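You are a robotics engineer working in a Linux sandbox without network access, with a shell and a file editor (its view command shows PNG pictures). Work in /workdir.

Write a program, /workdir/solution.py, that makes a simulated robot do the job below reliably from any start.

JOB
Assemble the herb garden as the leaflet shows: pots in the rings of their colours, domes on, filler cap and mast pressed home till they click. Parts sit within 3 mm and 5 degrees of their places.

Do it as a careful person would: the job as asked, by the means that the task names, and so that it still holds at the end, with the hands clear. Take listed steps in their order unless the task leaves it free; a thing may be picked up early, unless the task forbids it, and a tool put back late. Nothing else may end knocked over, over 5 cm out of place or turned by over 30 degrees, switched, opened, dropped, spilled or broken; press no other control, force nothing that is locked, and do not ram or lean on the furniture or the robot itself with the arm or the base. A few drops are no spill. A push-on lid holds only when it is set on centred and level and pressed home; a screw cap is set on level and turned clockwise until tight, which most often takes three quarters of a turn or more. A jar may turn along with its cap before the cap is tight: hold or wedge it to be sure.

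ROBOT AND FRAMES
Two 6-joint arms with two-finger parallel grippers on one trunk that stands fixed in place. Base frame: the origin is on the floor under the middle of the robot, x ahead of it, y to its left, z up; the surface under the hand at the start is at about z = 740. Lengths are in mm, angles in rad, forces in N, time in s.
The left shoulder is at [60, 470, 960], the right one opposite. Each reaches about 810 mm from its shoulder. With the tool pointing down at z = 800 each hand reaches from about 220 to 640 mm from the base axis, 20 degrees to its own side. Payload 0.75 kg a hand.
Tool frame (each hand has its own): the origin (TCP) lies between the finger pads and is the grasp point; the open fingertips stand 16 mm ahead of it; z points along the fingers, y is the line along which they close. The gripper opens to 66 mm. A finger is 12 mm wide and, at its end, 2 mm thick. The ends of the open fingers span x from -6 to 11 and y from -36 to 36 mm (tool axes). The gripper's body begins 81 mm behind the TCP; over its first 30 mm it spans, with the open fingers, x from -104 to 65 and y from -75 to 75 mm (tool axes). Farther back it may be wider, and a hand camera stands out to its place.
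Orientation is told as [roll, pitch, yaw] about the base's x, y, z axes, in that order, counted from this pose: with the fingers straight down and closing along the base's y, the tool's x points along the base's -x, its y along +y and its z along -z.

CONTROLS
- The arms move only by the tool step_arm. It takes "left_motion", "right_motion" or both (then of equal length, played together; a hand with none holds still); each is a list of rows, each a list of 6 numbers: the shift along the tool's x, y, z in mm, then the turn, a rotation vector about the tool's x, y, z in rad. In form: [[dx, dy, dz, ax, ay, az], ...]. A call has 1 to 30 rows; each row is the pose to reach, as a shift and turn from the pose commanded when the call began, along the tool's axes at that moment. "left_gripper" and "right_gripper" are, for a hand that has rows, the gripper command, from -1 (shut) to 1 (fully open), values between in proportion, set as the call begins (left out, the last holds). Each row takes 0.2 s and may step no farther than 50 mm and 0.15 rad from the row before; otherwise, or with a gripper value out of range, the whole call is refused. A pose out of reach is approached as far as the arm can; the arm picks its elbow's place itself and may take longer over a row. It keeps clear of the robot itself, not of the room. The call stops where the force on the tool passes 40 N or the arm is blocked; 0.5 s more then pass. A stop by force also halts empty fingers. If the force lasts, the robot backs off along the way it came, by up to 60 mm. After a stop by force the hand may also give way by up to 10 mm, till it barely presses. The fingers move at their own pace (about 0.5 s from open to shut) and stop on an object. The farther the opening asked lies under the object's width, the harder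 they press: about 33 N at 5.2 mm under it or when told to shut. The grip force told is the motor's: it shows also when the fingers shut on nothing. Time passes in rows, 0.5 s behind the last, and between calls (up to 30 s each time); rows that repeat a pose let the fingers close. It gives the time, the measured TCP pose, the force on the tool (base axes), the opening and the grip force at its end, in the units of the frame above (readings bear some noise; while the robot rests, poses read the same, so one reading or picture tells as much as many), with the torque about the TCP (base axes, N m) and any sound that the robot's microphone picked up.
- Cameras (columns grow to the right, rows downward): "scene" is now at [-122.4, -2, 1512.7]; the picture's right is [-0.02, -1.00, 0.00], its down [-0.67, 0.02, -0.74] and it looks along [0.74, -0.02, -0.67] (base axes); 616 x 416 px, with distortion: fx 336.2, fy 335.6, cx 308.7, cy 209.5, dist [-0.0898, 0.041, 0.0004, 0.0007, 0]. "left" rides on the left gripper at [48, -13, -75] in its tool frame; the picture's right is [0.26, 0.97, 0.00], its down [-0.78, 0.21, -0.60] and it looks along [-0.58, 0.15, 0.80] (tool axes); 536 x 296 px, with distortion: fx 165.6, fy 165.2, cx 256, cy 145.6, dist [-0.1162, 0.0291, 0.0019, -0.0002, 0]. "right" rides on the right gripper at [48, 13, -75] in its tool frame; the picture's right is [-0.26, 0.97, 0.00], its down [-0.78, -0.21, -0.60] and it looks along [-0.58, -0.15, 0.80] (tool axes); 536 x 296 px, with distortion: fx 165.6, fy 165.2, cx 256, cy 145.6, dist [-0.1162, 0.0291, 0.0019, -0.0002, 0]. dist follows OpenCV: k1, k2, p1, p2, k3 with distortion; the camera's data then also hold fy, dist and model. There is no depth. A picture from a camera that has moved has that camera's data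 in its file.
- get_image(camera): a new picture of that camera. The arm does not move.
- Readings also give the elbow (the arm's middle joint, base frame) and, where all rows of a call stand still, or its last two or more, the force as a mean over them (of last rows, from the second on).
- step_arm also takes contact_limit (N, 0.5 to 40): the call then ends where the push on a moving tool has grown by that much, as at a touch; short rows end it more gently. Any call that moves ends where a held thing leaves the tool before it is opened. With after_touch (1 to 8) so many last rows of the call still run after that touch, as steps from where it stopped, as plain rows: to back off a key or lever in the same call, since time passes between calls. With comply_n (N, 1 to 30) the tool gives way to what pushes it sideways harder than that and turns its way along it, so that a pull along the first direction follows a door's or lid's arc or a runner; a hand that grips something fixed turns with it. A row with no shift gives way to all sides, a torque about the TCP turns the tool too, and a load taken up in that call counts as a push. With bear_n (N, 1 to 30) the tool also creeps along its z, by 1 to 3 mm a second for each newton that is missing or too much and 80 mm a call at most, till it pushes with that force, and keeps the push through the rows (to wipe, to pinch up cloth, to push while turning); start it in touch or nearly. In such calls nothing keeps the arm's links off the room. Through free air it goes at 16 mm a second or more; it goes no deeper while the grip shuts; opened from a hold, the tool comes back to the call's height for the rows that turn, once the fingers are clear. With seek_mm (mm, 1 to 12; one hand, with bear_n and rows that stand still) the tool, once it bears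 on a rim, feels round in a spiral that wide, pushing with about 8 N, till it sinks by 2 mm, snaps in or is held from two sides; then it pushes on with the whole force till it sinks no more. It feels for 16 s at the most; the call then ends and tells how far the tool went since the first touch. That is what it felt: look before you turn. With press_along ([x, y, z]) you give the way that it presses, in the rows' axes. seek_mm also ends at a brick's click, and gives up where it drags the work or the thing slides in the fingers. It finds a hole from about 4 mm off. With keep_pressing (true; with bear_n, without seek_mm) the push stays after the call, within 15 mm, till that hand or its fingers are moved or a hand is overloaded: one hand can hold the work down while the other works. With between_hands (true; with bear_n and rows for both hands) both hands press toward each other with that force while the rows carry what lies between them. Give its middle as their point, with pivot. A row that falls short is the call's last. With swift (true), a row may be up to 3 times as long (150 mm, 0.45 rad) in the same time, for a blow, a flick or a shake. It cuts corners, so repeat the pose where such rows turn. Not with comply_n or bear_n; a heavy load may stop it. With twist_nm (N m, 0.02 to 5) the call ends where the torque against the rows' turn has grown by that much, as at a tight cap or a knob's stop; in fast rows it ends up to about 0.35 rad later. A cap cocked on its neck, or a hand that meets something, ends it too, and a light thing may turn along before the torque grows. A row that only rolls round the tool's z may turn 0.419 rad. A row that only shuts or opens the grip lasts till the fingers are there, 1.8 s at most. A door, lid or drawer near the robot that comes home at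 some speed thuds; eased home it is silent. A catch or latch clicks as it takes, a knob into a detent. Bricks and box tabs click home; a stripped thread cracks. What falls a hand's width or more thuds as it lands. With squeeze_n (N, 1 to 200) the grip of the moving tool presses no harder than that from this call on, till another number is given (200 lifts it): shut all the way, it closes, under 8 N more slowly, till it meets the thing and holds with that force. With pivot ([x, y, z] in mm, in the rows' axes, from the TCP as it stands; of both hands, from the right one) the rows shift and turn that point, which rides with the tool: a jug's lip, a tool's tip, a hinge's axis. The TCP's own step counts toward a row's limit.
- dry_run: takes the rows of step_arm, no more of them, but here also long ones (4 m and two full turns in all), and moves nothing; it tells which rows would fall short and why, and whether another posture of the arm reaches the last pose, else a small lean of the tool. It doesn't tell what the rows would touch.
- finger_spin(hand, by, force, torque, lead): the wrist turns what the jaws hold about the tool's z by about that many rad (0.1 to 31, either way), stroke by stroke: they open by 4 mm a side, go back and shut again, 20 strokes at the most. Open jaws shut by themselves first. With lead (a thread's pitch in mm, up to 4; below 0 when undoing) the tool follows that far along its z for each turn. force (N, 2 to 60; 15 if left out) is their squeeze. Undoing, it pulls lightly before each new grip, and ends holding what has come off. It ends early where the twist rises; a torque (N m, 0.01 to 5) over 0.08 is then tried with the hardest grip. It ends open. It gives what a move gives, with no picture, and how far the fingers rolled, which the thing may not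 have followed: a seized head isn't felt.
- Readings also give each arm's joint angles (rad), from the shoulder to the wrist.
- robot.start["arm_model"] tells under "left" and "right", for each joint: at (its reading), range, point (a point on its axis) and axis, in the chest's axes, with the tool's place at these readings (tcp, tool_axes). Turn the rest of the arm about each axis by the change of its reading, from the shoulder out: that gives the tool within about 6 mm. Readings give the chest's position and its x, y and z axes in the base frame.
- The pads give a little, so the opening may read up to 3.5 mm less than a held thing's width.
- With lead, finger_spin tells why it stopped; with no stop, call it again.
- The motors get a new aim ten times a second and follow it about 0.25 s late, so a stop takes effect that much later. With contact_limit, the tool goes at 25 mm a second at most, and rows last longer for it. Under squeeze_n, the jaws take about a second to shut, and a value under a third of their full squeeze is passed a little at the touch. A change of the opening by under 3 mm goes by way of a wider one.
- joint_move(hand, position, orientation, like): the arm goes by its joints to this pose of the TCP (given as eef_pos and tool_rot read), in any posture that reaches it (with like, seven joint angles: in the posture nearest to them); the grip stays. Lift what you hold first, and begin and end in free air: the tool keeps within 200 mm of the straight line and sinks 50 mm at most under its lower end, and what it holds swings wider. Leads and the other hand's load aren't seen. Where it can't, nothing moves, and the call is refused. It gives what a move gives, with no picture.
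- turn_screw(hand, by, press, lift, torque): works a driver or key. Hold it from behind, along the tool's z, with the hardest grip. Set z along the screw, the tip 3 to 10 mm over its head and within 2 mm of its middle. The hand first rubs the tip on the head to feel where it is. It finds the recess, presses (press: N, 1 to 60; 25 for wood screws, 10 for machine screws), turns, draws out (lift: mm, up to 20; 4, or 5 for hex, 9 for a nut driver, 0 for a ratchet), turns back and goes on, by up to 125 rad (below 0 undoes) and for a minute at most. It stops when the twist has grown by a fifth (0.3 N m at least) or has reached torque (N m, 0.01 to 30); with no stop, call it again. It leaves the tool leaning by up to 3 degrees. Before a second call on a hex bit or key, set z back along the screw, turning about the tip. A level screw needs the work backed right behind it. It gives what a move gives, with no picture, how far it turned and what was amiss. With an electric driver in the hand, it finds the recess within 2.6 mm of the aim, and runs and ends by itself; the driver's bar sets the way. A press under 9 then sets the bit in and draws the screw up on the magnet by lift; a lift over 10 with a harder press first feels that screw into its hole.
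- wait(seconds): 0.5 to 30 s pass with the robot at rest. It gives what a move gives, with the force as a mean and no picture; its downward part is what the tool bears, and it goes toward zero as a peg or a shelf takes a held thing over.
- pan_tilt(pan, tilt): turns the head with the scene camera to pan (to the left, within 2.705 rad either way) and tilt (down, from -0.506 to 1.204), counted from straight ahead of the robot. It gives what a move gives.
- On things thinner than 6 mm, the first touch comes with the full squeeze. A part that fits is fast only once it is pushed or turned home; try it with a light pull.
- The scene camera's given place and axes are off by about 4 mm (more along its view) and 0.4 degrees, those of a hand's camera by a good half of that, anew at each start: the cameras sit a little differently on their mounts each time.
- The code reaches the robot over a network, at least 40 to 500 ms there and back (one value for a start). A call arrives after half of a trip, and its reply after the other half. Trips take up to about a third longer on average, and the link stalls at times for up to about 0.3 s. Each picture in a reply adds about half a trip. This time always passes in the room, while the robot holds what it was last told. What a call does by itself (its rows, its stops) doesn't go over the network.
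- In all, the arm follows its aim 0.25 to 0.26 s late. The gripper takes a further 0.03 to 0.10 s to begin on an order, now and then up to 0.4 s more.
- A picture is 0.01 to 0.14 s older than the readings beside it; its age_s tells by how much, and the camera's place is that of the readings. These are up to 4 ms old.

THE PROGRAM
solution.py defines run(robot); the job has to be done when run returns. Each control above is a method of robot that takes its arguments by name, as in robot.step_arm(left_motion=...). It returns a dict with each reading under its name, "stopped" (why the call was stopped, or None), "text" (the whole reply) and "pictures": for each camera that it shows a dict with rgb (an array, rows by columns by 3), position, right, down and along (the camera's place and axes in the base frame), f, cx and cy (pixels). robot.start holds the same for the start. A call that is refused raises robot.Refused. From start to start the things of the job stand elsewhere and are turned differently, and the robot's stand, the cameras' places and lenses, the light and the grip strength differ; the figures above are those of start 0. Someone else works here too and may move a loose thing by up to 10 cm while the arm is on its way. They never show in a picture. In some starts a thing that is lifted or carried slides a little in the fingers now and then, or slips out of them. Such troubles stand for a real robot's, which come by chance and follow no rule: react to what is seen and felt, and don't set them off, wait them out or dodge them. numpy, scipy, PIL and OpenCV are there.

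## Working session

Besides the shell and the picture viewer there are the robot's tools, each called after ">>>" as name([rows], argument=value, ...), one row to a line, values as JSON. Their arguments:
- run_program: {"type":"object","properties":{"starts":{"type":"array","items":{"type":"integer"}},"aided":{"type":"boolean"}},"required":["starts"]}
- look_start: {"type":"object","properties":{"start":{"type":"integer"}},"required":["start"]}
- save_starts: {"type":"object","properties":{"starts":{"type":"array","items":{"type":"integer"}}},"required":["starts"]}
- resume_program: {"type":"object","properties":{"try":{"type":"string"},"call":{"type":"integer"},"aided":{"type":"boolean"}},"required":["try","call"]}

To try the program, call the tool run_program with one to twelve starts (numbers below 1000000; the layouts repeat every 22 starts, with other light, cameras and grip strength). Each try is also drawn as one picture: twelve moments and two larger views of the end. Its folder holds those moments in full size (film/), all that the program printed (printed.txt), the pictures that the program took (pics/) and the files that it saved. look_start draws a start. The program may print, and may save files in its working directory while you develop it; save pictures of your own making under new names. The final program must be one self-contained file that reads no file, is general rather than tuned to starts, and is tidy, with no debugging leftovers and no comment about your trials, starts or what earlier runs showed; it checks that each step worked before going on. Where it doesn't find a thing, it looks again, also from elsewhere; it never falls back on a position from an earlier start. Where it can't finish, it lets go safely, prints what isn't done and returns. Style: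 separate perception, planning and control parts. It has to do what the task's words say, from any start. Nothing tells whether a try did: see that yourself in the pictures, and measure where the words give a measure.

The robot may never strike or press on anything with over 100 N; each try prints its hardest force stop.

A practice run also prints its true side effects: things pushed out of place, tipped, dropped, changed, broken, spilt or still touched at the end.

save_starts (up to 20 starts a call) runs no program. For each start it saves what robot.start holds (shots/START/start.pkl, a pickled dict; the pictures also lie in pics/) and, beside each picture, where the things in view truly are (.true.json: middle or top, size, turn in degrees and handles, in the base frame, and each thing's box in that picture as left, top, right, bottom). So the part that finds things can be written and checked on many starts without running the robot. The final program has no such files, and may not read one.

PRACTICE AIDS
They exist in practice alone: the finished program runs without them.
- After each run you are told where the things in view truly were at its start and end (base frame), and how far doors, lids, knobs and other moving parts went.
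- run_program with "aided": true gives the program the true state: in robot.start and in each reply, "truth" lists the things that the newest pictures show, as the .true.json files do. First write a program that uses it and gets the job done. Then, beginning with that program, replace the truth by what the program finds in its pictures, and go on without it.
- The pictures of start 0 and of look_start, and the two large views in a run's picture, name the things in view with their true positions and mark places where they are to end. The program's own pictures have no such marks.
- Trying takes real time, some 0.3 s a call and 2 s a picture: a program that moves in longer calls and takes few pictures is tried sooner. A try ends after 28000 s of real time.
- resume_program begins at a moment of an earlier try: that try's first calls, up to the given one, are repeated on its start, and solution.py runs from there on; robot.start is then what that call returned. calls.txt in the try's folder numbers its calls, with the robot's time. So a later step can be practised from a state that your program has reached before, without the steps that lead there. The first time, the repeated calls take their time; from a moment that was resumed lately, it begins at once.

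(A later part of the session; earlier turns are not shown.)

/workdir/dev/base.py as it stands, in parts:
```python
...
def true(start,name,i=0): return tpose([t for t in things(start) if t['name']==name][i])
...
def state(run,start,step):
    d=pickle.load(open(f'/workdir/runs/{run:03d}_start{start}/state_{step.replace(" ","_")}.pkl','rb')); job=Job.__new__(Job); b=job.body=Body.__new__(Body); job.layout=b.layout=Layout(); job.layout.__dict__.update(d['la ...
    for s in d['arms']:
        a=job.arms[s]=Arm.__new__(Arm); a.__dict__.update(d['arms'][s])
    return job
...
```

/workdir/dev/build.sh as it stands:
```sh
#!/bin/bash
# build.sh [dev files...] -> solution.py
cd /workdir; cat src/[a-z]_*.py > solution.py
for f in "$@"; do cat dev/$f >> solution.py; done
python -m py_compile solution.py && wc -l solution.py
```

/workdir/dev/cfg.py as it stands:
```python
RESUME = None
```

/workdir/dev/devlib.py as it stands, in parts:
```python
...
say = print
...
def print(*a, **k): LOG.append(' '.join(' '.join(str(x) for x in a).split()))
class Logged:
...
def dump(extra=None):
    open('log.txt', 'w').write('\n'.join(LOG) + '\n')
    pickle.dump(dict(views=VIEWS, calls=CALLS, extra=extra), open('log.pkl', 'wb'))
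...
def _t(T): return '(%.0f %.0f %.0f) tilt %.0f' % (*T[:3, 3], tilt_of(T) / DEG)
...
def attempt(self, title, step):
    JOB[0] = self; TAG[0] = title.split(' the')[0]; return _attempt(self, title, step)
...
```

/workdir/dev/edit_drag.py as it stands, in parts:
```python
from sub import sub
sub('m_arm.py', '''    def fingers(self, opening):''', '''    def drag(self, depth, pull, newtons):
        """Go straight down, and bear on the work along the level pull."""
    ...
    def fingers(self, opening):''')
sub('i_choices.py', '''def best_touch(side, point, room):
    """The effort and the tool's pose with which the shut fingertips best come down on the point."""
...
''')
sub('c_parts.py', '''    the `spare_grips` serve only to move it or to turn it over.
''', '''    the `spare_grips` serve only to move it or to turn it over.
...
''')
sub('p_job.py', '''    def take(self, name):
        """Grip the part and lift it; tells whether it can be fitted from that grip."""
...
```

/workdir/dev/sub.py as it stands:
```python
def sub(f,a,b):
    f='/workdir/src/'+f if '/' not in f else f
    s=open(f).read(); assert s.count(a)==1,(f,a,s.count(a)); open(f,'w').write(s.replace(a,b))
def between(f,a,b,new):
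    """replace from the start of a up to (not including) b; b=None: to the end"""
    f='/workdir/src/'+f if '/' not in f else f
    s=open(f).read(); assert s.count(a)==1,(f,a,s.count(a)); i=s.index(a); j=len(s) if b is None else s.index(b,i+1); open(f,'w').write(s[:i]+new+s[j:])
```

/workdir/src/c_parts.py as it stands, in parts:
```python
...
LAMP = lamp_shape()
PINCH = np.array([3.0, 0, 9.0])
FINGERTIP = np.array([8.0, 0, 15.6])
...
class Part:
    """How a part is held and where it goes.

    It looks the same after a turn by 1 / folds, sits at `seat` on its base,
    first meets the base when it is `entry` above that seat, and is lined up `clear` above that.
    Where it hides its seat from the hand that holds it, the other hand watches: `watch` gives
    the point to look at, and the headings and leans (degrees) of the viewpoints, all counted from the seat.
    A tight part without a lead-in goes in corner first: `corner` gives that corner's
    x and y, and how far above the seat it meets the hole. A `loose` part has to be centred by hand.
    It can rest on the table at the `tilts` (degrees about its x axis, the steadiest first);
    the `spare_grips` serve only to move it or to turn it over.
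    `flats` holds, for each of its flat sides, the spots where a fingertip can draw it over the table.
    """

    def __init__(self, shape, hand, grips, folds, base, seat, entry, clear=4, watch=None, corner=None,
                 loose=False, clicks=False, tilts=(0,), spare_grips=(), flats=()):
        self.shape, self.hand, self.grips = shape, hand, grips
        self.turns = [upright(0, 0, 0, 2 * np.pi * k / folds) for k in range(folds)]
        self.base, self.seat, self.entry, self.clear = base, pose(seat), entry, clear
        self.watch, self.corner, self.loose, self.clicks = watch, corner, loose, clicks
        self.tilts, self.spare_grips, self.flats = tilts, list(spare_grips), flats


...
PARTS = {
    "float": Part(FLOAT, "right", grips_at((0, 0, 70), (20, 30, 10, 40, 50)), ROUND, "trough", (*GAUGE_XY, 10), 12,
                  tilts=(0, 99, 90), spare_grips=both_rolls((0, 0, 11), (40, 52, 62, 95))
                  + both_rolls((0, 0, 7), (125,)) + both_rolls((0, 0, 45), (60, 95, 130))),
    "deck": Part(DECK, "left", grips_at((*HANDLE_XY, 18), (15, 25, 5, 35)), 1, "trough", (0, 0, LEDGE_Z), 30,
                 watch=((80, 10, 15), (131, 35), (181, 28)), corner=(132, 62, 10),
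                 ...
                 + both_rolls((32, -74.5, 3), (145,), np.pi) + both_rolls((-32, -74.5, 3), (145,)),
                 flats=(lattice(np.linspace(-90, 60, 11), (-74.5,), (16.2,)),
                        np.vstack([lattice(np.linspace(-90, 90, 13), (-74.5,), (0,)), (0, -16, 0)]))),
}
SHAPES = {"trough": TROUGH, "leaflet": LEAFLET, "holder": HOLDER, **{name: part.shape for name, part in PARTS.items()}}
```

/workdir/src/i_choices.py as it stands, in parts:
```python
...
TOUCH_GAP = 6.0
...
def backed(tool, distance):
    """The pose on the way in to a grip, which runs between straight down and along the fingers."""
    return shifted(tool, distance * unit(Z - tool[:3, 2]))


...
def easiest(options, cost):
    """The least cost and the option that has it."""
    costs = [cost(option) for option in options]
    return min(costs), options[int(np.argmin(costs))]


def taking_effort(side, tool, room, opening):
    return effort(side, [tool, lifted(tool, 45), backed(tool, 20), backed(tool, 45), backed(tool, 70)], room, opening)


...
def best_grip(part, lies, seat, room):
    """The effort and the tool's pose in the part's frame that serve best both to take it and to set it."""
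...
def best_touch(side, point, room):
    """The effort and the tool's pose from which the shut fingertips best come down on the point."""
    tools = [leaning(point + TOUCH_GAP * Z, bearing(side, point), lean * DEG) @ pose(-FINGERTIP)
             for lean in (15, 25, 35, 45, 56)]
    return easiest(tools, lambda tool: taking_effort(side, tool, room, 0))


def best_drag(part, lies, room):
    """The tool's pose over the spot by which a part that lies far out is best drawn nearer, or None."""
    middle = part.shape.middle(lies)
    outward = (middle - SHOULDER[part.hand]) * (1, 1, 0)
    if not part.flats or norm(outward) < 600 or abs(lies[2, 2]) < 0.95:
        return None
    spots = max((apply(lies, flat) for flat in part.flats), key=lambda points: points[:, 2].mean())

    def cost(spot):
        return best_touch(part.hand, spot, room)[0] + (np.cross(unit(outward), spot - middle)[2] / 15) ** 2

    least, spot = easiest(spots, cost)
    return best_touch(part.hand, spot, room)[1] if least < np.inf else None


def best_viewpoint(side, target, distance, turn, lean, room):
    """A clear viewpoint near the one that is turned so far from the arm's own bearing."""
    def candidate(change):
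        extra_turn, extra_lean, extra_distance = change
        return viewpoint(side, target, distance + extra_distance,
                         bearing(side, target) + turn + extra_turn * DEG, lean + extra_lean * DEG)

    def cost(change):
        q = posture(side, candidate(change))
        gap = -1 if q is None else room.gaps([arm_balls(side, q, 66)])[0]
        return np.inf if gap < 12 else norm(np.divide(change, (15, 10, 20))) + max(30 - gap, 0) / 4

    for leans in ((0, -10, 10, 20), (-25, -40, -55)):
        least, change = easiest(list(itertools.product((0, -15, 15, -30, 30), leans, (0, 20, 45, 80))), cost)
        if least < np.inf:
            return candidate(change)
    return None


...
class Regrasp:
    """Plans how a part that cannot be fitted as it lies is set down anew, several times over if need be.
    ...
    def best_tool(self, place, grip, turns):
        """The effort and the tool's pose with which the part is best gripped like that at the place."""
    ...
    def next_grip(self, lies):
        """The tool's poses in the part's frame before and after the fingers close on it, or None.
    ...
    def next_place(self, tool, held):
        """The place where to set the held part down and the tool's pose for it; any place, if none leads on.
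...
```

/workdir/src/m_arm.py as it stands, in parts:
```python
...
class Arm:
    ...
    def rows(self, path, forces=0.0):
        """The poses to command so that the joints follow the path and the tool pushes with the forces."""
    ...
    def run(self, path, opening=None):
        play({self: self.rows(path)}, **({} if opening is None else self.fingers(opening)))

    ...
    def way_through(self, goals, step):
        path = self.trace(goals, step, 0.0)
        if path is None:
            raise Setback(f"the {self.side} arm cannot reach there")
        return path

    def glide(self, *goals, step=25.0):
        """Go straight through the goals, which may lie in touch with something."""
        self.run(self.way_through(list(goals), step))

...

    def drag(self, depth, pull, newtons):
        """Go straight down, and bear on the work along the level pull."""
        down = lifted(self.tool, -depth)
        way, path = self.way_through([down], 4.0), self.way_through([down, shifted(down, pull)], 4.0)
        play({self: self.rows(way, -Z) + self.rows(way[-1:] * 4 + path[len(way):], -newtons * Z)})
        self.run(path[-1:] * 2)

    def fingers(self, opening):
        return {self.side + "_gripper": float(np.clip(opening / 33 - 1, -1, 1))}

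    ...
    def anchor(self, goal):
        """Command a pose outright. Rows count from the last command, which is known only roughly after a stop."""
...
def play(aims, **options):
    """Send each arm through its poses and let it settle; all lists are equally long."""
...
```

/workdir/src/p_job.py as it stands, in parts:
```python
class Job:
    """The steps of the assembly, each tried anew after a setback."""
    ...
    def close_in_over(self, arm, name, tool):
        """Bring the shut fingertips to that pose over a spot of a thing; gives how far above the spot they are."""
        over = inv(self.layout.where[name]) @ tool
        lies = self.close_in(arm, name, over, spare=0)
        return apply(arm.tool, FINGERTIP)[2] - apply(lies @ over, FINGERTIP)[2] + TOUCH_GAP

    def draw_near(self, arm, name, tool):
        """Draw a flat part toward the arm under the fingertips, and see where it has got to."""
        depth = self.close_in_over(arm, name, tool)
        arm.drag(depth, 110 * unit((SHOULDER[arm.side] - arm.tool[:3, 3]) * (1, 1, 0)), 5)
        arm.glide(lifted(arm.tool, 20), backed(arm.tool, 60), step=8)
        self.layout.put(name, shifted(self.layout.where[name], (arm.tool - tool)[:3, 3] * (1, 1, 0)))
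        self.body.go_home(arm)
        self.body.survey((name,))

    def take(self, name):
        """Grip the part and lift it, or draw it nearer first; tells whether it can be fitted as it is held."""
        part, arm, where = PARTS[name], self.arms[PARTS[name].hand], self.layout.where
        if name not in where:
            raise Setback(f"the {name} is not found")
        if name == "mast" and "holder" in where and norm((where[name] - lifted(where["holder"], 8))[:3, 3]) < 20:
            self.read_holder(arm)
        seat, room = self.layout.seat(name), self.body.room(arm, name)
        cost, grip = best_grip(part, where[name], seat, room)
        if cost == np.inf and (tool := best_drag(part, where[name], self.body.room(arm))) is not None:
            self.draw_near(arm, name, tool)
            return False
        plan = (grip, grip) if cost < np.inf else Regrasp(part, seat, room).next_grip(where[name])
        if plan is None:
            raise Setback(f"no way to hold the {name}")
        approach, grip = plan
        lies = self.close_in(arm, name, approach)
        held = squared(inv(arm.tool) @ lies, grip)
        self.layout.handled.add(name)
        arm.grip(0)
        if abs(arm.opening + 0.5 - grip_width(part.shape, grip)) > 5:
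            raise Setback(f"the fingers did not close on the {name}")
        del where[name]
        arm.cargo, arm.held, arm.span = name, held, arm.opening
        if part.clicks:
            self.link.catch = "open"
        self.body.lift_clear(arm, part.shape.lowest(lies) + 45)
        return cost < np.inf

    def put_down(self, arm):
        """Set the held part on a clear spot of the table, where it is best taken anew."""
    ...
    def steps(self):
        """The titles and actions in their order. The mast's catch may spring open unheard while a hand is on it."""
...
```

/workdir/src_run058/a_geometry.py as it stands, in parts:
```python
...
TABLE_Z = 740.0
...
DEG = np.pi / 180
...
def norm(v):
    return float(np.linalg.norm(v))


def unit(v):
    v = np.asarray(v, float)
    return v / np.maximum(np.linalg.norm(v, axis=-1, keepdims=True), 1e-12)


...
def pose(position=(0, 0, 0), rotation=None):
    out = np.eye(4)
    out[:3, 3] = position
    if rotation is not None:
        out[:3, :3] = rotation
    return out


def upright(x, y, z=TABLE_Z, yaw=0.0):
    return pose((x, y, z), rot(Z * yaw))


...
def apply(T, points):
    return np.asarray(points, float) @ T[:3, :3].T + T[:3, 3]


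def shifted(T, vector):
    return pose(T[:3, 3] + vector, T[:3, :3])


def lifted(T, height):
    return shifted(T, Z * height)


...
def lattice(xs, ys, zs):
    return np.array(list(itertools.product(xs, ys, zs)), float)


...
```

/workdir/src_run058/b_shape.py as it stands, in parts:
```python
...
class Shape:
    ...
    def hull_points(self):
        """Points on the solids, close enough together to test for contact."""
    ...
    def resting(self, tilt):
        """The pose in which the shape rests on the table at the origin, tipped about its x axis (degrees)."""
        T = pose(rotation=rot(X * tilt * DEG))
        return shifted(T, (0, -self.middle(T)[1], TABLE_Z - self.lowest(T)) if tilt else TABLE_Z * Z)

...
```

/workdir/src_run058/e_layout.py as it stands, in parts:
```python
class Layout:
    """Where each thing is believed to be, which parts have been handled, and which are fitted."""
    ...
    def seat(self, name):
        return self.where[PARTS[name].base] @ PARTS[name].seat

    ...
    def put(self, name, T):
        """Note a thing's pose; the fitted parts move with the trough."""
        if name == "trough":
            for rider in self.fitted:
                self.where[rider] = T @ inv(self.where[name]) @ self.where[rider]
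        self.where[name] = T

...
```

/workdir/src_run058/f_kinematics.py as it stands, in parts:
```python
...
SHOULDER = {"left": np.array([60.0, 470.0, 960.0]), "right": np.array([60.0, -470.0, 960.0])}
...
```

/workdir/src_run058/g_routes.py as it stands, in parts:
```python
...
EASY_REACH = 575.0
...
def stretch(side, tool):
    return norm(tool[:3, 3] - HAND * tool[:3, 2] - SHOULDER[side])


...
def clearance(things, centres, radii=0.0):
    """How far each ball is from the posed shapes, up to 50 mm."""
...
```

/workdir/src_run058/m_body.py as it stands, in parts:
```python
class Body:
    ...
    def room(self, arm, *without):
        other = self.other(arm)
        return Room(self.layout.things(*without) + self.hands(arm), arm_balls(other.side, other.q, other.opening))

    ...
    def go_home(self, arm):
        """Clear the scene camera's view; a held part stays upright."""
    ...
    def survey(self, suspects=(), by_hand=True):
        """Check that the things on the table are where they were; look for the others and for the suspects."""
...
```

```bash
cd /workdir/dev; cat > edit_drag2.py <<'EOF'
from sub import sub, between
between('i_choices.py', 'def best_drag(', 'def best_viewpoint(', '''def best_drag(part, lies, room):
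    """The tool's pose over a spot of a part that lies flat and far out, and the pull that draws it nearer; or None."""
    middle, outline = part.shape.middle(lies), apply(lies, part.shape.hull_points())
    inward = (SHOULDER[part.hand] - middle) * (1, 1, 0)
    if not part.flats or norm(inward) < 600 or abs(lies[2, 2]) < 0.95:
        return None

    def cost(spot):
        return best_touch(part.hand, spot, room)[0] + (np.cross(unit(inward), spot - middle)[2] / 15) ** 2

    def is_clear(pull):
        return (clearance(room.things, outline + pull).min() > 8
                and taking_effort(part.hand, shifted(tool, pull), room, 0) < np.inf)

    least, spot = easiest(apply(lies, part.flats[0 if lies[2, 2] > 0 else 1]), cost)
    _, tool = best_touch(part.hand, spot, room)
    pulls = list(itertools.takewhile(is_clear, np.outer(np.arange(30, 111, 10), unit(inward))))
    return (tool, pulls[-1]) if pulls and least < np.inf else None


''')
sub('c_parts.py', '''    `flats` holds, for each of its flat sides, the spots where a fingertip can draw it over the table.
''', '''    `flats` holds the spots of its top and of its underside by which a fingertip can draw it over the table.
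''')
sub('c_parts.py', '''                 flats=(lattice(np.linspace(-90, 60, 11), (-74.5,), (16.2,)),
                        np.vstack([lattice(np.linspace(-90, 90, 13), (-74.5,), (0,)), (0, -16, 0)]))),
''', '''                 flats=(lattice(np.linspace(-90, 60, 11), (-80, -69), (16.2,)),
                        np.vstack([lattice(np.linspace(-90, 90, 13), (-80, -69), (0,)), (0, -20, 0)]))),
''')
between('p_job.py', '    def draw_near(self', '    def take(self', '''    def draw_near(self, arm, name, tool, pull):
        """Draw a flat part over the table under the fingertips, and see where it has got to."""
        arm.drag(self.close_in_over(arm, name, tool), pull, 5)
        self.layout.put(name, shifted(self.layout.where[name], pull))
        arm.glide(lifted(arm.tool, 20), backed(arm.tool, 60), step=8)
        self.body.go_home(arm)
        self.body.survey((name,))

''')
sub('p_job.py', '''        if cost == np.inf and (tool := best_drag(part, where[name], self.body.room(arm))) is not None:
            self.draw_near(arm, name, tool)
            return False
''', '''        is_handy = cost < np.inf and stretch(arm.side, where[name] @ grip) < EASY_REACH
        if not is_handy and (drag := best_drag(part, where[name], room)):
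            self.draw_near(arm, name, *drag)
            return False
''')
EOF
python edit_drag2.py; cat > dragmap.py <<'EOF'
from base import *
import time
j=state(55,411,'lamp'); name='lamp'; part=PARTS[name]; arm=j.arms['left']; seat=j.layout.seat(name); room=j.body.room(arm,name)
def show(T):
    c,g=best_grip(part,T,seat,room); t=time.time(); d=best_drag(part,T,room)
    return ('cost %.1f lean %.0f stretch %.0f'%(c,np.arccos(-(T@g)[2,2])/DEG,stretch('left',T@g)), None if d is None else (apply(inv(T)@d[0],FINGERTIP),round(np.arccos(-d[0][2,2])/DEG),round(stretch('left',d[0])),round(norm(d[1]))),'%.1fs'%(time.time()-t))
for s in range(22): print(s,*show(true(s,'grow lamp')))
for x,y,yaw in ((823,347,-116),(773,201,-106),(850,250,-111),(830,250,-111),(830,270,-58)):
    print(x,y,yaw,*show(upright(x,y,TABLE_Z,yaw*DEG)@pose((0,39.5,0))))
R=Regrasp(part,seat,room)
for yaw in (-78,102):
  for x in (752,642,532):
    T=upright(x,385,0,yaw*DEG)@LAMP.resting(170); r=R.next_grip(T)
    print('upside',yaw,x,*show(T)[1:],None if r is None else (apply(r[1],PINCH),np.allclose(*r)))
EOF
python dragmap.py
```

```text
0 cost 7.0 lean 45 stretch 489 None 0.0s
1 cost 6.6 lean 45 stretch 432 None 0.0s
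2 cost 8.4 lean 35 stretch 538 (array([-30. , -69. ,  22.2]), 25, 541, 110) 0.2s
3 cost 9.6 lean 25 stretch 555 None 0.0s
4 cost 7.7 lean 40 stretch 515 (array([ -0. , -69. ,  22.2]), 25, 522, 110) 0.2s
5 cost 6.8 lean 45 stretch 550 (array([ -0. , -69. ,  22.2]), 35, 537, 110) 0.2s
6 cost 8.0 lean 49 stretch 435 None 0.0s
7 cost 8.7 lean 35 stretch 499 (array([  0. , -69. ,  22.2]), 15, 529, 110) 0.2s
8 cost 8.1 lean 25 stretch 544 (array([-45. , -80. ,  22.2]), 15, 543, 110) 0.2s
9 cost 7.4 lean 40 stretch 505 (array([-15. , -80. ,  22.2]), 15, 527, 110) 0.2s
10 cost 7.7 lean 49 stretch 464 (array([-15. , -80. ,  22.2]), 15, 508, 110) 0.2s
11 cost 7.1 lean 45 stretch 495 (array([-15. , -69. ,  22.2]), 15, 533, 110) 0.2s
12 cost 7.3 lean 45 stretch 484 (array([-15. , -69. ,  22.2]), 15, 521, 110) 0.2s
13 cost 7.1 lean 49 stretch 465 None 0.0s
14 cost 11.5 lean 42 stretch 563 (array([-30. , -69. ,  22.2]), 35, 542, 110) 0.1s
15 cost inf lean 45 stretch 591 (array([ -0. , -69. ,  22.2]), 45, 550, 40) 0.1s
16 cost 7.0 lean 45 stretch 497 (array([-15. , -69. ,  22.2]), 15, 534, 110) 0.2s
17 cost 7.3 lean 40 stretch 520 (array([  0. , -69. ,  22.2]), 25, 526, 110) 0.2s
18 cost 7.2 lean 40 stretch 523 (array([  0. , -69. ,  22.2]), 25, 530, 110) 0.2s
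19 cost 6.4 lean 49 stretch 382 None 0.0s
20 cost 7.1 lean 49 stretch 463 None 0.0s
21 cost 8.5 lean 35 stretch 507 (array([ -0. , -69. ,  22.2]), 15, 537, 110) 0.2s
823 347 -116 cost inf lean 45 stretch 646 (array([ 30. , -80. ,  22.2]), 45, 580, 80) 0.0s
773 201 -106 cost inf lean 45 stretch 628 (array([  0. , -80. ,  22.2]), 45, 576, 70) 0.0s
850 250 -111 cost inf lean 45 stretch 686 None 0.0s
830 250 -111 cost inf lean 45 stretch 667 None 0.0s
830 270 -58 cost inf lean 45 stretch 711 (array([-75. , -80. ,  22.2]), 45, 568, 60) 0.0s
upside -78 752 (array([  0.  , -18.96,  -5.91]), 35, 565, 110) 0.1s None
upside -78 642 None 0.0s (array([  0. , -30.5,   5. ]), True)
upside -78 532 None 0.0s (array([ -0. , -30.5,   5. ]), True)
upside 102 752 (array([ 15.  , -78.96,  -5.91]), 35, 534, 110) 0.2s (array([  0. , -30.5,   5. ]), True)
upside 102 642 None 0.0s (array([  0. , -30.5,   5. ]), True)
upside 102 532 None 0.0s (array([  0. , -30.5,   5. ]), True)
```

View /workdir/runs/058_start541/film.png

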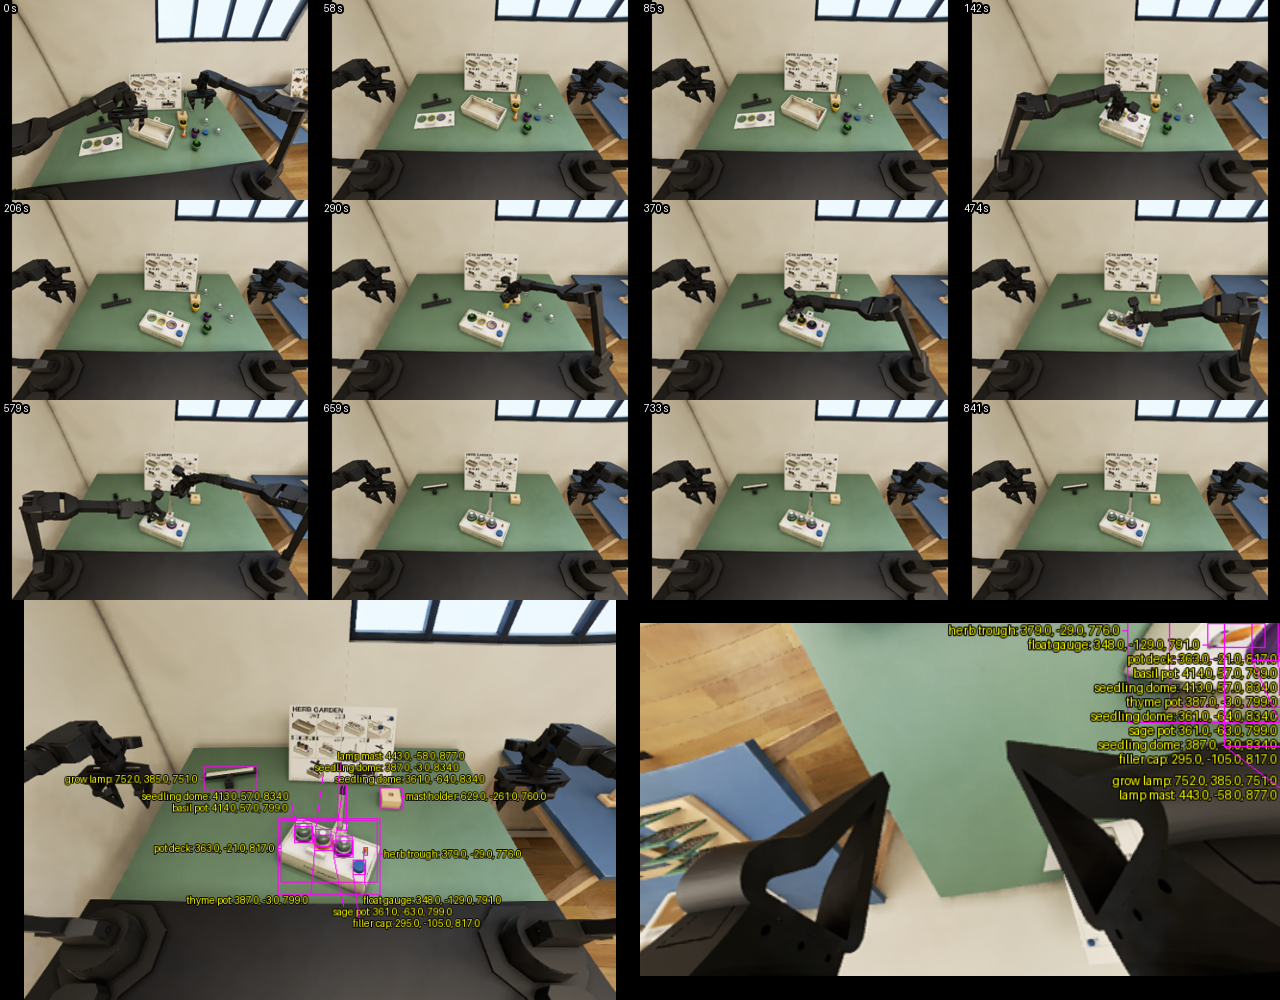

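```bash
cd /workdir/dev; cat > edit_drag3.py <<'EOF'
from sub import sub, between
between('i_choices.py', 'def best_drag(', 'def best_viewpoint(', '''def best_drag(part, lies, room):
    """The tool's poses over a spot of a part that lies flat and far out, before and after it is drawn near; or None."""
    middle, outline = part.shape.middle(lies), apply(lies, part.shape.hull_points())
    inward = (SHOULDER[part.hand] - middle) * (1, 1, 0)
    if not part.flats or norm(inward) < 600 or abs(lies[2, 2]) < 0.95:
        return None

    def cost(spot):
        return best_touch(part.hand, spot, room)[0] + (np.cross(unit(inward), spot - middle)[2] / 15) ** 2

    def is_clear(pull):
        return clearance(room.things, outline + pull).min() > 8 and cost(spot + pull) < np.inf

    least, spot = easiest(apply(lies, part.flats[0 if lies[2, 2] > 0 else 1]), cost)
    pulls = list(itertools.takewhile(is_clear, np.outer(np.arange(30, 111, 10), unit(inward))))
    if least == np.inf or not pulls:
        return None
    return [best_touch(part.hand, point, room)[1] for point in (spot, spot + pulls[-1])]


''')
sub('i_choices.py', '(15, 25, 35, 45, 56)]', '(15, 25, 35, 45, 52, 57)]')
sub('c_parts.py', '''                 flats=(lattice(np.linspace(-90, 60, 11), (-80, -69), (16.2,)),
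                        np.vstack([lattice(np.linspace(-90, 90, 13), (-80, -69), (0,)), (0, -20, 0)]))),
''', '''                 flats=([*lattice(np.linspace(-90, 60, 11), (-83, -69), (16.2,)), (0, -30, 18)],
                        [*lattice(np.linspace(-90, 90, 13), (-83, -69), (0,)), (0, -20, 0)])),
''')
between('m_arm.py', '    def drag(self', '    def fingers(self', '''    def drag(self, depth, goal, newtons):
        """Go straight down, and bear on the work all the way to the goal."""
        down = lifted(self.tool, -depth)
        way, path = self.way_through([down], 4.0), self.way_through([down, goal], 4.0)
        play({self: self.rows(way, -Z) + self.rows(way[-1:] * 4 + path[len(way):], -newtons * Z)})
        self.run(path[-1:] * 2)

''')
sub('p_job.py', '''    def draw_near(self, arm, name, tool, pull):''', '''    def draw_near(self, arm, name, first, last):''')
sub('p_job.py', '''        arm.drag(self.close_in_over(arm, name, tool), pull, 5)
        self.layout.put(name, shifted(self.layout.where[name], pull))
''', '''        arm.drag(self.close_in_over(arm, name, first), lifted(last, -TOUCH_GAP), 5)
        self.layout.put(name, shifted(self.layout.where[name], (last - first)[:3, 3] * (1, 1, 0)))
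''')
EOF
python edit_drag3.py; sed -i 's/round(norm(d\[1\])))/round(norm((d[1]-d[0])[:2,3])),round(np.arccos(-d[1][2,2])\/DEG),follow("left",posture("left",d[0]),straight(*d,4),0.0) is not None)/; s/^for s in range(22)/for s in (5,14,15)/' dragmap.py; cat >> dragmap.py <<'EOF'
print('leaflet',j.layout.where.get('leaflet'))
room=j.body.room(arm,name,'leaflet')
for yaw in (-58,-90,-111,-125):
  for x in (790,810,830,840,850): print(yaw,x,*show(upright(x,280,TABLE_Z,yaw*DEG)@pose((0,39.5,0)))[1:2])
EOF
python dragmap.py
```

```text
5 cost 6.8 lean 45 stretch 550 (array([ -0. , -69. ,  22.2]), 35, 537, 104, 15, True) 0.3s
14 cost 11.5 lean 42 stretch 563 (array([-30. , -69. ,  22.2]), 35, 542, 104, 15, True) 0.2s
15 cost inf lean 45 stretch 591 (array([ -0. , -83. ,  22.2]), 35, 564, 104, 15, True) 0.2s
823 347 -116 cost inf lean 45 stretch 646 (array([ 15. , -83. ,  22.2]), 52, 565, 102, 25, True) 0.1s
773 201 -106 cost inf lean 45 stretch 628 (array([  0. , -83. ,  22.2]), 45, 573, 104, 25, True) 0.2s
850 250 -111 cost inf lean 45 stretch 686 None 0.0s
830 250 -111 cost inf lean 45 stretch 667 None 0.1s
830 270 -58 cost inf lean 45 stretch 711 (array([-75. , -83. ,  22.2]), 45, 566, 104, 25, True) 0.1s
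upside -78 752 (array([  0.  , -18.96,  -5.91]), 35, 565, 104, 15, True) 0.2s None
upside -78 642 None 0.0s (array([  0. , -30.5,   5. ]), True)
upside -78 532 None 0.0s (array([ -0. , -30.5,   5. ]), True)
upside 102 752 (array([ 15.  , -67.96,  -5.91]), 35, 545, 104, 15, True) 0.3s (array([  0. , -30.5,   5. ]), True)
upside 102 642 None 0.0s (array([  0. , -30.5,   5. ]), True)
upside 102 532 None 0.0s (array([  0. , -30.5,   5. ]), True)
leaflet [[   0.11    0.99    0.    783.81]
 [  -0.99    0.11    0.   -185.86]
 [   0.      0.      1.    740.  ]
 [   0.      0.      0.      1.  ]]
-58 790 (array([-45. , -83. ,  22.2]), 45, 546, 101, 15, True)
-58 810 (array([-60. , -83. ,  22.2]), 45, 555, 101, 15, True)
-58 830 (array([-75. , -83. ,  22.2]), 45, 564, 104, 25, True)
-58 840 (array([-90. , -83. ,  22.2]), 45, 563, 104, 25, True)
-58 850 (array([-75. , -83. ,  22.2]), 52, 567, 102, 25, True)
-90 790 (array([-15. , -83. ,  22.2]), 45, 563, 104, 25, True)
-90 810 (array([-15. , -83. ,  22.2]), 52, 566, 102, 25, True)
-90 830 (array([-45. , -83. ,  22.2]), 52, 579, 102, 25, True)
-90 840 None
-90 850 None
-111 790 (array([ -0. , -83. ,  22.2]), 45, 566, 104, 25, True)
-111 810 (array([ 15. , -83. ,  22.2]), 52, 567, 102, 25, True)
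-111 830 None
-111 840 None
-111 850 None
-125 790 (array([ 15. , -83. ,  22.2]), 45, 563, 104, 25, True)
-125 810 (array([ 15. , -83. ,  22.2]), 52, 566, 102, 25, True)
-125 830 (array([ 45. , -83. ,  22.2]), 52, 575, 102, 25, True)
-125 840 (array([ 60. , -83. ,  22.2]), 52, 580, 102, 25, True)
-125 850 None
```

```bash
cd /workdir/dev; python - <<'EOF'
from sub import sub
sub('i_choices.py', '(15, 25, 35, 45, 52, 57)]', '(15, 25, 35, 45, 52)]')
EOF
cat > e_drag.py <<'EOF'


def run(robot):
    global best_grip, best_drag
    robot = Logged(robot); job = Job(robot)
    try:
        for arm in job.arms.values(): arm.anchor(arm.home)
        job.attempt("calibration", job.body.calibrate)
        arm, where, part = job.arms['left'], job.layout.where, PARTS['lamp']
        for s in job.steps()[2:4]: job.attempt(*s)
        where = job.layout.where
        seat = where['trough'] @ PARTS['mast'].seat @ part.seat
        _seat = job.layout.seat
        Layout.seat = lambda self, n: seat
        def tr():
            t = [t for t in robot.get_image(camera='scene')['truth'] if t['name'] == 'grow lamp']
            return [(x['centre'], x['yaw'], x['tilt']) for x in t]
        def drag():
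            d = best_drag(part, where['lamp'], job.body.room(arm, 'lamp'))
            say('before', tr(), None if d is None else (apply(inv(where['lamp']) @ d[0], FINGERTIP), round(np.arccos(-d[0][2, 2]) / DEG)))
            if d: job.draw_near(arm, 'lamp', *d)
            say('after', tr())
        job.attempt('lamp', drag)
        def move(tilt, spots):
            global best_grip, best_drag
            R = Regrasp(part, seat, job.body.room(arm, 'lamp')); opts = []
            for g in R.grips:
                c = R.best_tool(where['lamp'], g, part.turns)[0]
                if c < np.inf:
                    for xy in spots:
                        for yaw in (-105, -90, 75, 90):
                            P = upright(*xy, 0, yaw * DEG) @ LAMP.resting(tilt); c2, t = R.best_tool(P, g, part.turns); opts.append((c + c2 - xy[0] / 3, g, P))
            c, g, P = min(opts, key=lambda o: o[0]); assert c < np.inf
            keep = best_grip, best_drag, Regrasp.next_place
            best_grip, best_drag, Regrasp.next_place = (lambda *a: (0, g)), (lambda *a: None), (lambda s, tool, held: (P, P @ inv(held)))
            try: job.take('lamp'); job.put_down(arm)
            finally: best_grip, best_drag, Regrasp.next_place = keep
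        job.attempt('lamp', lambda: move(-90, [(560, 400)]))
        job.attempt('lamp', lambda: move(170, [(x, 400) for x in (560, 600, 640, 670, 700)]))
        job.attempt('lamp', drag)
    except Exception: say(traceback.format_exc()[-300:])
    dump()
EOF
./build.sh devlib.py cfg.py e_drag.py
```

```text
2629 solution.py
```

>>> run_program(starts=[543,433,15], aided=true)

```text
start 543: the program ran to its end; ended at 227 s after 123 calls; force stops 0; side effects: none; picture: runs/060_start543/film.png
truly, at the start (base frame, mm): herb trough middle [540.0, -7.0, 776.0], turned -84.0 degrees; float gauge middle [443.0, -237.0, 781.0], turned -130.0 degrees; pot deck middle [516.0, 340.0, 755.0], turned -84.0 degrees; basil pot middle [357.0, -402.0, 777.0], turned -99.0 degrees; seedling dome middle [493.0, -436.0, 761.0], turned -114.0 degrees; thyme pot middle [522.0, -215.0, 777.0], turned -79.0 degrees; seedling dome middle [636.0, -348.0, 761.0], turned -54.0 degrees; sage pot middle [356.0, -209.0, 777.0], turned -109.0 degrees; seedling dome middle [660.0, -463.0, 761.0], turned -93.0 degrees; grow lamp middle [758.0, 276.0, 755.0], turned -111.0 degrees; filler cap middle [542.0, -306.0, 748.0], turned -87.0 degrees; lamp mast middle [628.0, -238.0, 863.0], turned -74.0 degrees
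truly, at the end (base frame, mm): herb trough middle [376.0, -3.0, 776.0], turned -90.0 degrees; float gauge middle [443.0, -237.0, 781.0], turned -130.0 degrees; pot deck middle [358.0, -3.0, 817.0], turned -90.0 degrees; basil pot middle [357.0, -402.0, 777.0], turned -99.0 degrees; seedling dome middle [493.0, -436.0, 761.0], turned -114.0 degrees; thyme pot middle [522.0, -215.0, 777.0], turned -79.0 degrees; seedling dome middle [636.0, -348.0, 761.0], turned -54.0 degrees; sage pot middle [356.0, -209.0, 777.0], turned -109.0 degrees; seedling dome middle [660.0, -463.0, 761.0], turned -93.0 degrees; grow lamp middle [559.0, 398.0, 795.0], turned 90.0 degrees; filler cap middle [542.0, -306.0, 748.0], turned -87.0 degrees; lamp mast middle [628.0, -238.0, 863.0], turned -74.0 degrees
before [([758.0, 276.0, 755.0], -111.0, 0)] (array([  0. , -69. ,  22.2]), 45)
after [([655.0, 303.0, 755.0], -128.0, 0)]
(560, 600, 640, 670, 700)]))
                                ~~~~^^^^^^^^^^^^^^^^^^^^^^^^^^^^^^^^^^^^^^^^^^^^^^^^^^^^
  File "solution.py", line 2620, in move
    c, g, P = min(opts, key=lambda o: o[0]); assert c < np.inf
                                                    ^^^^^^^^^^
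AssertionError

start 433: the program ran to its end; ended at 251 s after 123 calls; force stops 0; side effects: none; picture: runs/060_start433/film.png
truly, at the start (base frame, mm): herb trough middle [540.0, -7.0, 776.0], turned -84.0 degrees; float gauge middle [443.0, -237.0, 781.0], turned -130.0 degrees; pot deck middle [516.0, 340.0, 755.0], turned -84.0 degrees; basil pot middle [357.0, -402.0, 777.0], turned -99.0 degrees; seedling dome middle [493.0, -436.0, 761.0], turned -114.0 degrees; thyme pot middle [522.0, -215.0, 777.0], turned -79.0 degrees; seedling dome middle [636.0, -348.0, 761.0], turned -54.0 degrees; sage pot middle [356.0, -209.0, 777.0], turned -109.0 degrees; seedling dome middle [660.0, -463.0, 761.0], turned -93.0 degrees; grow lamp middle [758.0, 276.0, 755.0], turned -111.0 degrees; filler cap middle [542.0, -306.0, 748.0], turned -87.0 degrees; lamp mast middle [628.0, -238.0, 863.0], turned -74.0 degrees; mast holder middle [628.0, -238.0, 760.0], turned -74.0 degrees
truly, at the end (base frame, mm): herb trough middle [377.0, -1.0, 776.0], turned -90.0 degrees; float gauge middle [443.0, -237.0, 781.0], turned -130.0 degrees; pot deck middle [358.0, -1.0, 817.0], turned -90.0 degrees; basil pot middle [357.0, -402.0, 777.0], turned -99.0 degrees; seedling dome middle [493.0, -436.0, 761.0], turned -114.0 degrees; thyme pot middle [522.0, -215.0, 777.0], turned -79.0 degrees; seedling dome middle [636.0, -348.0, 761.0], turned -54.0 degrees; sage pot middle [356.0, -209.0, 777.0], turned -109.0 degrees; seedling dome middle [660.0, -463.0, 761.0], turned -93.0 degrees; grow lamp middle [560.0, 400.0, 795.0], turned 90.0 degrees; filler cap middle [542.0, -306.0, 748.0], turned -87.0 degrees; lamp mast middle [628.0, -238.0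, 863.0], turned -74.0 degrees
before [([758.0, 276.0, 755.0], -111.0, 0)] (array([ -0. , -69. ,  22.2]), 45)
after [([651.0, 301.0, 755.0], -124.0, 0)]
(560, 600, 640, 670, 700)]))
                                ~~~~^^^^^^^^^^^^^^^^^^^^^^^^^^^^^^^^^^^^^^^^^^^^^^^^^^^^
  File "solution.py", line 2620, in move
    c, g, P = min(opts, key=lambda o: o[0]); assert c < np.inf
                                                    ^^^^^^^^^^
AssertionError

start 15: the program ran to its end; ended at 228 s after 125 calls; force stops 0; side effects: none; picture: runs/060_start15/film.png
truly, at the start (base frame, mm): herb trough middle [540.0, -7.0, 776.0], turned -84.0 degrees; float gauge middle [443.0, -237.0, 781.0], turned -130.0 degrees; pot deck middle [516.0, 340.0, 755.0], turned -84.0 degrees; basil pot middle [357.0, -402.0, 777.0], turned -99.0 degrees; seedling dome middle [493.0, -436.0, 761.0], turned -114.0 degrees; thyme pot middle [522.0, -215.0, 777.0], turned -79.0 degrees; seedling dome middle [636.0, -348.0, 761.0], turned -54.0 degrees; sage pot middle [356.0, -209.0, 777.0], turned -109.0 degrees; seedling dome middle [660.0, -463.0, 761.0], turned -93.0 degrees; grow lamp middle [758.0, 276.0, 755.0], turned -111.0 degrees; filler cap middle [542.0, -306.0, 748.0], turned -87.0 degrees; lamp mast middle [628.0, -238.0, 863.0], turned -74.0 degrees; mast holder middle [628.0, -238.0, 760.0], turned -74.0 degrees
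truly, at the end (base frame, mm): herb trough middle [376.0, -3.0, 776.0], turned -90.0 degrees; float gauge middle [443.0, -237.0, 781.0], turned -130.0 degrees; pot deck middle [358.0, -3.0, 817.0], turned -90.0 degrees; basil pot middle [357.0, -402.0, 777.0], turned -99.0 degrees; seedling dome middle [493.0, -436.0, 761.0], turned -114.0 degrees; thyme pot middle [522.0, -215.0, 777.0], turned -79.0 degrees; seedling dome middle [636.0, -348.0, 761.0], turned -54.0 degrees; sage pot middle [356.0, -209.0, 777.0], turned -109.0 degrees; seedling dome middle [660.0, -463.0, 761.0], turned -93.0 degrees; grow lamp middle [560.0, 399.0, 795.0], turned 89.0 degrees; filler cap middle [542.0, -306.0, 748.0], turned -87.0 degrees; lamp mast middle [628.0, -238.0, 863.0], turned -74.0 degrees
before [([758.0, 276.0, 755.0], -111.0, 0)] (array([ -0. , -69. ,  22.2]), 45)
after [([656.0, 314.0, 755.0], -96.0, 0)]
(560, 600, 640, 670, 700)]))
                                ~~~~^^^^^^^^^^^^^^^^^^^^^^^^^^^^^^^^^^^^^^^^^^^^^^^^^^^^
  File "solution.py", line 2620, in move
    c, g, P = min(opts, key=lambda o: o[0]); assert c < np.inf
                                                    ^^^^^^^^^^
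AssertionError
```

```bash
cd /workdir/dev; python - <<'EOF'
from sub import sub, between
f='/workdir/dev/e_drag.py'
between(f,"        def move(tilt, spots):","    except Exception","""        def move(P):
            global best_grip, best_drag
            c, g = easiest(R.grips, lambda g: R.best_tool(where['lamp'], g, part.turns)[0] + R.best_tool(P, g, part.turns)[0]); assert c < np.inf
            keep = best_grip, best_drag, Regrasp.next_place
            best_grip, best_drag, Regrasp.next_place = (lambda *a: (0, g)), (lambda *a: None), (lambda s, tool, held: (P, P @ inv(held)))
            try: job.take('lamp'); job.put_down(arm)
            finally: best_grip, best_drag, Regrasp.next_place = keep
        R = Regrasp(part, seat, job.body.room(arm, 'lamp'))
        places = [upright(665, 385, 0, (-78 if where['deck'][0, 3] and robot.start['left_eef_pos'][0] * 10 % 2 < 0.5 else 102) * DEG) @ LAMP.resting(170)]
        while places[-1][2, 2] < 0.9:
            g = R.next_grip(places[-1])[1]; places.append(R.next_place(places[-1] @ g, inv(g))[0])
        say([_t(P) for P in places])
        for P in places[::-1]: job.attempt('lamp', lambda: move(P))
        job.attempt('lamp', drag)
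""")
EOF
./build.sh devlib.py cfg.py e_drag.py
```

```text
2626 solution.py
```

>>> run_program(starts=[541,14,15], aided=true)

```text
start 541: the program ran to its end; ended at 261 s after 138 calls; force stops 0; side effects: none; picture: runs/061_start541/film.png
truly, at the start (base frame, mm): herb trough middle [507.0, -27.0, 776.0], turned -120.0 degrees; float gauge middle [454.0, -234.0, 781.0], turned -95.0 degrees; pot deck middle [443.0, 314.0, 755.0], turned -83.0 degrees; basil pot middle [346.0, -282.0, 777.0], turned -124.0 degrees; seedling dome middle [448.0, -476.0, 761.0], turned -103.0 degrees; thyme pot middle [528.0, -243.0, 777.0], turned -100.0 degrees; seedling dome middle [714.0, -361.0, 761.0], turned -110.0 degrees; sage pot middle [442.0, -306.0, 777.0], turned -59.0 degrees; seedling dome middle [551.0, -428.0, 761.0], turned -122.0 degrees; grow lamp middle [628.0, 347.0, 755.0], turned -72.0 degrees; filler cap middle [457.0, -390.0, 748.0], turned -83.0 degrees; lamp mast middle [628.0, -261.0, 863.0], turned -95.0 degrees; mast holder middle [628.0, -261.0, 760.0], turned -95.0 degrees
truly, at the end (base frame, mm): herb trough middle [377.0, -28.0, 776.0], turned -114.0 degrees; float gauge middle [454.0, -234.0, 781.0], turned -95.0 degrees; pot deck middle [360.0, -22.0, 817.0], turned -114.0 degrees; basil pot middle [346.0, -282.0, 777.0], turned -124.0 degrees; seedling dome middle [448.0, -476.0, 761.0], turned -103.0 degrees; thyme pot middle [528.0, -243.0, 777.0], turned -100.0 degrees; seedling dome middle [714.0, -361.0, 761.0], turned -110.0 degrees; sage pot middle [442.0, -306.0, 777.0], turned -59.0 degrees; seedling dome middle [551.0, -428.0, 761.0], turned -122.0 degrees; grow lamp middle [483.0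, 379.0, 755.0], turned 179.0 degrees; filler cap middle [457.0, -390.0, 748.0], turned -83.0 degrees; lamp mast middle [628.0, -261.0, 863.0], turned -95.0 degrees; mast holder middle [628.0, -261.0, 760.0], turned -95.0 degrees
before [([628.0, 347.0, 755.0], -72.0, 0)] None
after [([628.0, 347.0, 755.0], -72.0, 0)]
['(700 392 772) tilt 170', '(481 400 756) tilt 90', '(481 385 740) tilt 0']
 in move
    c, g = easiest(R.grips, lambda g: R.best_tool(where['lamp'], g, part.turns)[0] + R.best_tool(P, g, part.turns)[0]); assert c < np.inf
                                                                                                                               ^^^^^^^^^^
AssertionError

start 14: the program ran to its end; ended at 304 s after 149 calls; force stops 0; side effects: none; picture: runs/061_start14/film.png
truly, at the start (base frame, mm): herb trough middle [542.0, -12.0, 776.0], turned -101.0 degrees; float gauge middle [425.0, -214.0, 781.0], turned -66.0 degrees; pot deck middle [539.0, 337.0, 755.0], turned -93.0 degrees; basil pot middle [386.0, -418.0, 777.0], turned -68.0 degrees; seedling dome middle [491.0, -440.0, 761.0], turned -91.0 degrees; thyme pot middle [541.0, -230.0, 777.0], turned -78.0 degrees; seedling dome middle [645.0, -335.0, 761.0], turned -81.0 degrees; sage pot middle [343.0, -225.0, 777.0], turned -71.0 degrees; seedling dome middle [636.0, -404.0, 761.0], turned -92.0 degrees; grow lamp middle [737.0, 289.0, 755.0], turned -58.0 degrees; filler cap middle [464.0, -292.0, 748.0], turned -83.0 degrees; lamp mast middle [628.0, -253.0, 863.0], turned -85.0 degrees; mast holder middle [628.0, -253.0, 760.0], turned -85.0 degrees
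truly, at the end (base frame, mm): herb trough middle [380.0, -11.0, 776.0], turned -108.0 degrees; float gauge middle [425.0, -214.0, 781.0], turned -66.0 degrees; pot deck middle [362.0, -6.0, 817.0], turned -108.0 degrees; basil pot middle [386.0, -418.0, 777.0], turned -68.0 degrees; seedling dome middle [491.0, -440.0, 761.0], turned -91.0 degrees; thyme pot middle [541.0, -230.0, 777.0], turned -78.0 degrees; seedling dome middle [645.0, -335.0, 761.0], turned -81.0 degrees; sage pot middle [343.0, -225.0, 777.0], turned -71.0 degrees; seedling dome middle [636.0, -404.0, 761.0], turned -92.0 degrees; grow lamp middle [485.0, 478.0, 755.0], turned -180.0 degrees; filler cap middle [464.0, -292.0, 748.0], turned -83.0 degrees; lamp mast middle [628.0, -253.0, 863.0], turned -85.0 degrees; mast holder middle [628.0, -253.0, 760.0], turned -85.0 degrees
before [([737.0, 289.0, 755.0], -58.0, 0)] (array([-30. , -69. ,  22.2]), 35)
after [([634.0, 322.0, 755.0], -56.0, 0)]
['(630 378 772) tilt 170', '(597 296 772) tilt 170', '(488 442 756) tilt 90', '(488 427 740) tilt 0']
 in move
    c, g = easiest(R.grips, lambda g: R.best_tool(where['lamp'], g, part.turns)[0] + R.best_tool(P, g, part.turns)[0]); assert c < np.inf
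                                                                                                                               ^^^^^^^^^^
AssertionError

start 15: the program ran to its end; ended at 283 s after 153 calls; force stops 0; side effects: none; picture: runs/061_start15/film.png
truly, at the start (base frame, mm): herb trough middle [540.0, -7.0, 776.0], turned -84.0 degrees; float gauge middle [443.0, -237.0, 781.0], turned -130.0 degrees; pot deck middle [516.0, 340.0, 755.0], turned -84.0 degrees; basil pot middle [357.0, -402.0, 777.0], turned -99.0 degrees; seedling dome middle [493.0, -436.0, 761.0], turned -114.0 degrees; thyme pot middle [522.0, -215.0, 777.0], turned -79.0 degrees; seedling dome middle [636.0, -348.0, 761.0], turned -54.0 degrees; sage pot middle [356.0, -209.0, 777.0], turned -109.0 degrees; seedling dome middle [660.0, -463.0, 761.0], turned -93.0 degrees; grow lamp middle [758.0, 276.0, 755.0], turned -111.0 degrees; filler cap middle [542.0, -306.0, 748.0], turned -87.0 degrees; lamp mast middle [628.0, -238.0, 863.0], turned -74.0 degrees; mast holder middle [628.0, -238.0, 760.0], turned -74.0 degrees
truly, at the end (base frame, mm): herb trough middle [375.0, -3.0, 776.0], turned -90.0 degrees; float gauge middle [443.0, -237.0, 781.0], turned -130.0 degrees; pot deck middle [357.0, -3.0, 817.0], turned -90.0 degrees; basil pot middle [357.0, -402.0, 777.0], turned -99.0 degrees; seedling dome middle [493.0, -436.0, 761.0], turned -114.0 degrees; thyme pot middle [522.0, -215.0, 777.0], turned -79.0 degrees; seedling dome middle [636.0, -348.0, 761.0], turned -54.0 degrees; sage pot middle [356.0, -209.0, 777.0], turned -109.0 degrees; seedling dome middle [660.0, -463.0, 761.0], turned -93.0 degrees; grow lamp middle [487.0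, 475.0, 755.0], turned 179.0 degrees; filler cap middle [542.0, -306.0, 748.0], turned -87.0 degrees; lamp mast middle [628.0, -238.0, 863.0], turned -74.0 degrees
before [([758.0, 276.0, 755.0], -111.0, 0)] (array([  0. , -69. ,  22.2]), 45)
after [([654.0, 313.0, 755.0], -106.0, 0)]
['(700 392 772) tilt 170', '(488 442 756) tilt 90', '(488 427 740) tilt 0']
 in move
    c, g = easiest(R.grips, lambda g: R.best_tool(where['lamp'], g, part.turns)[0] + R.best_tool(P, g, part.turns)[0]); assert c < np.inf
                                                                                                                               ^^^^^^^^^^
AssertionError
```

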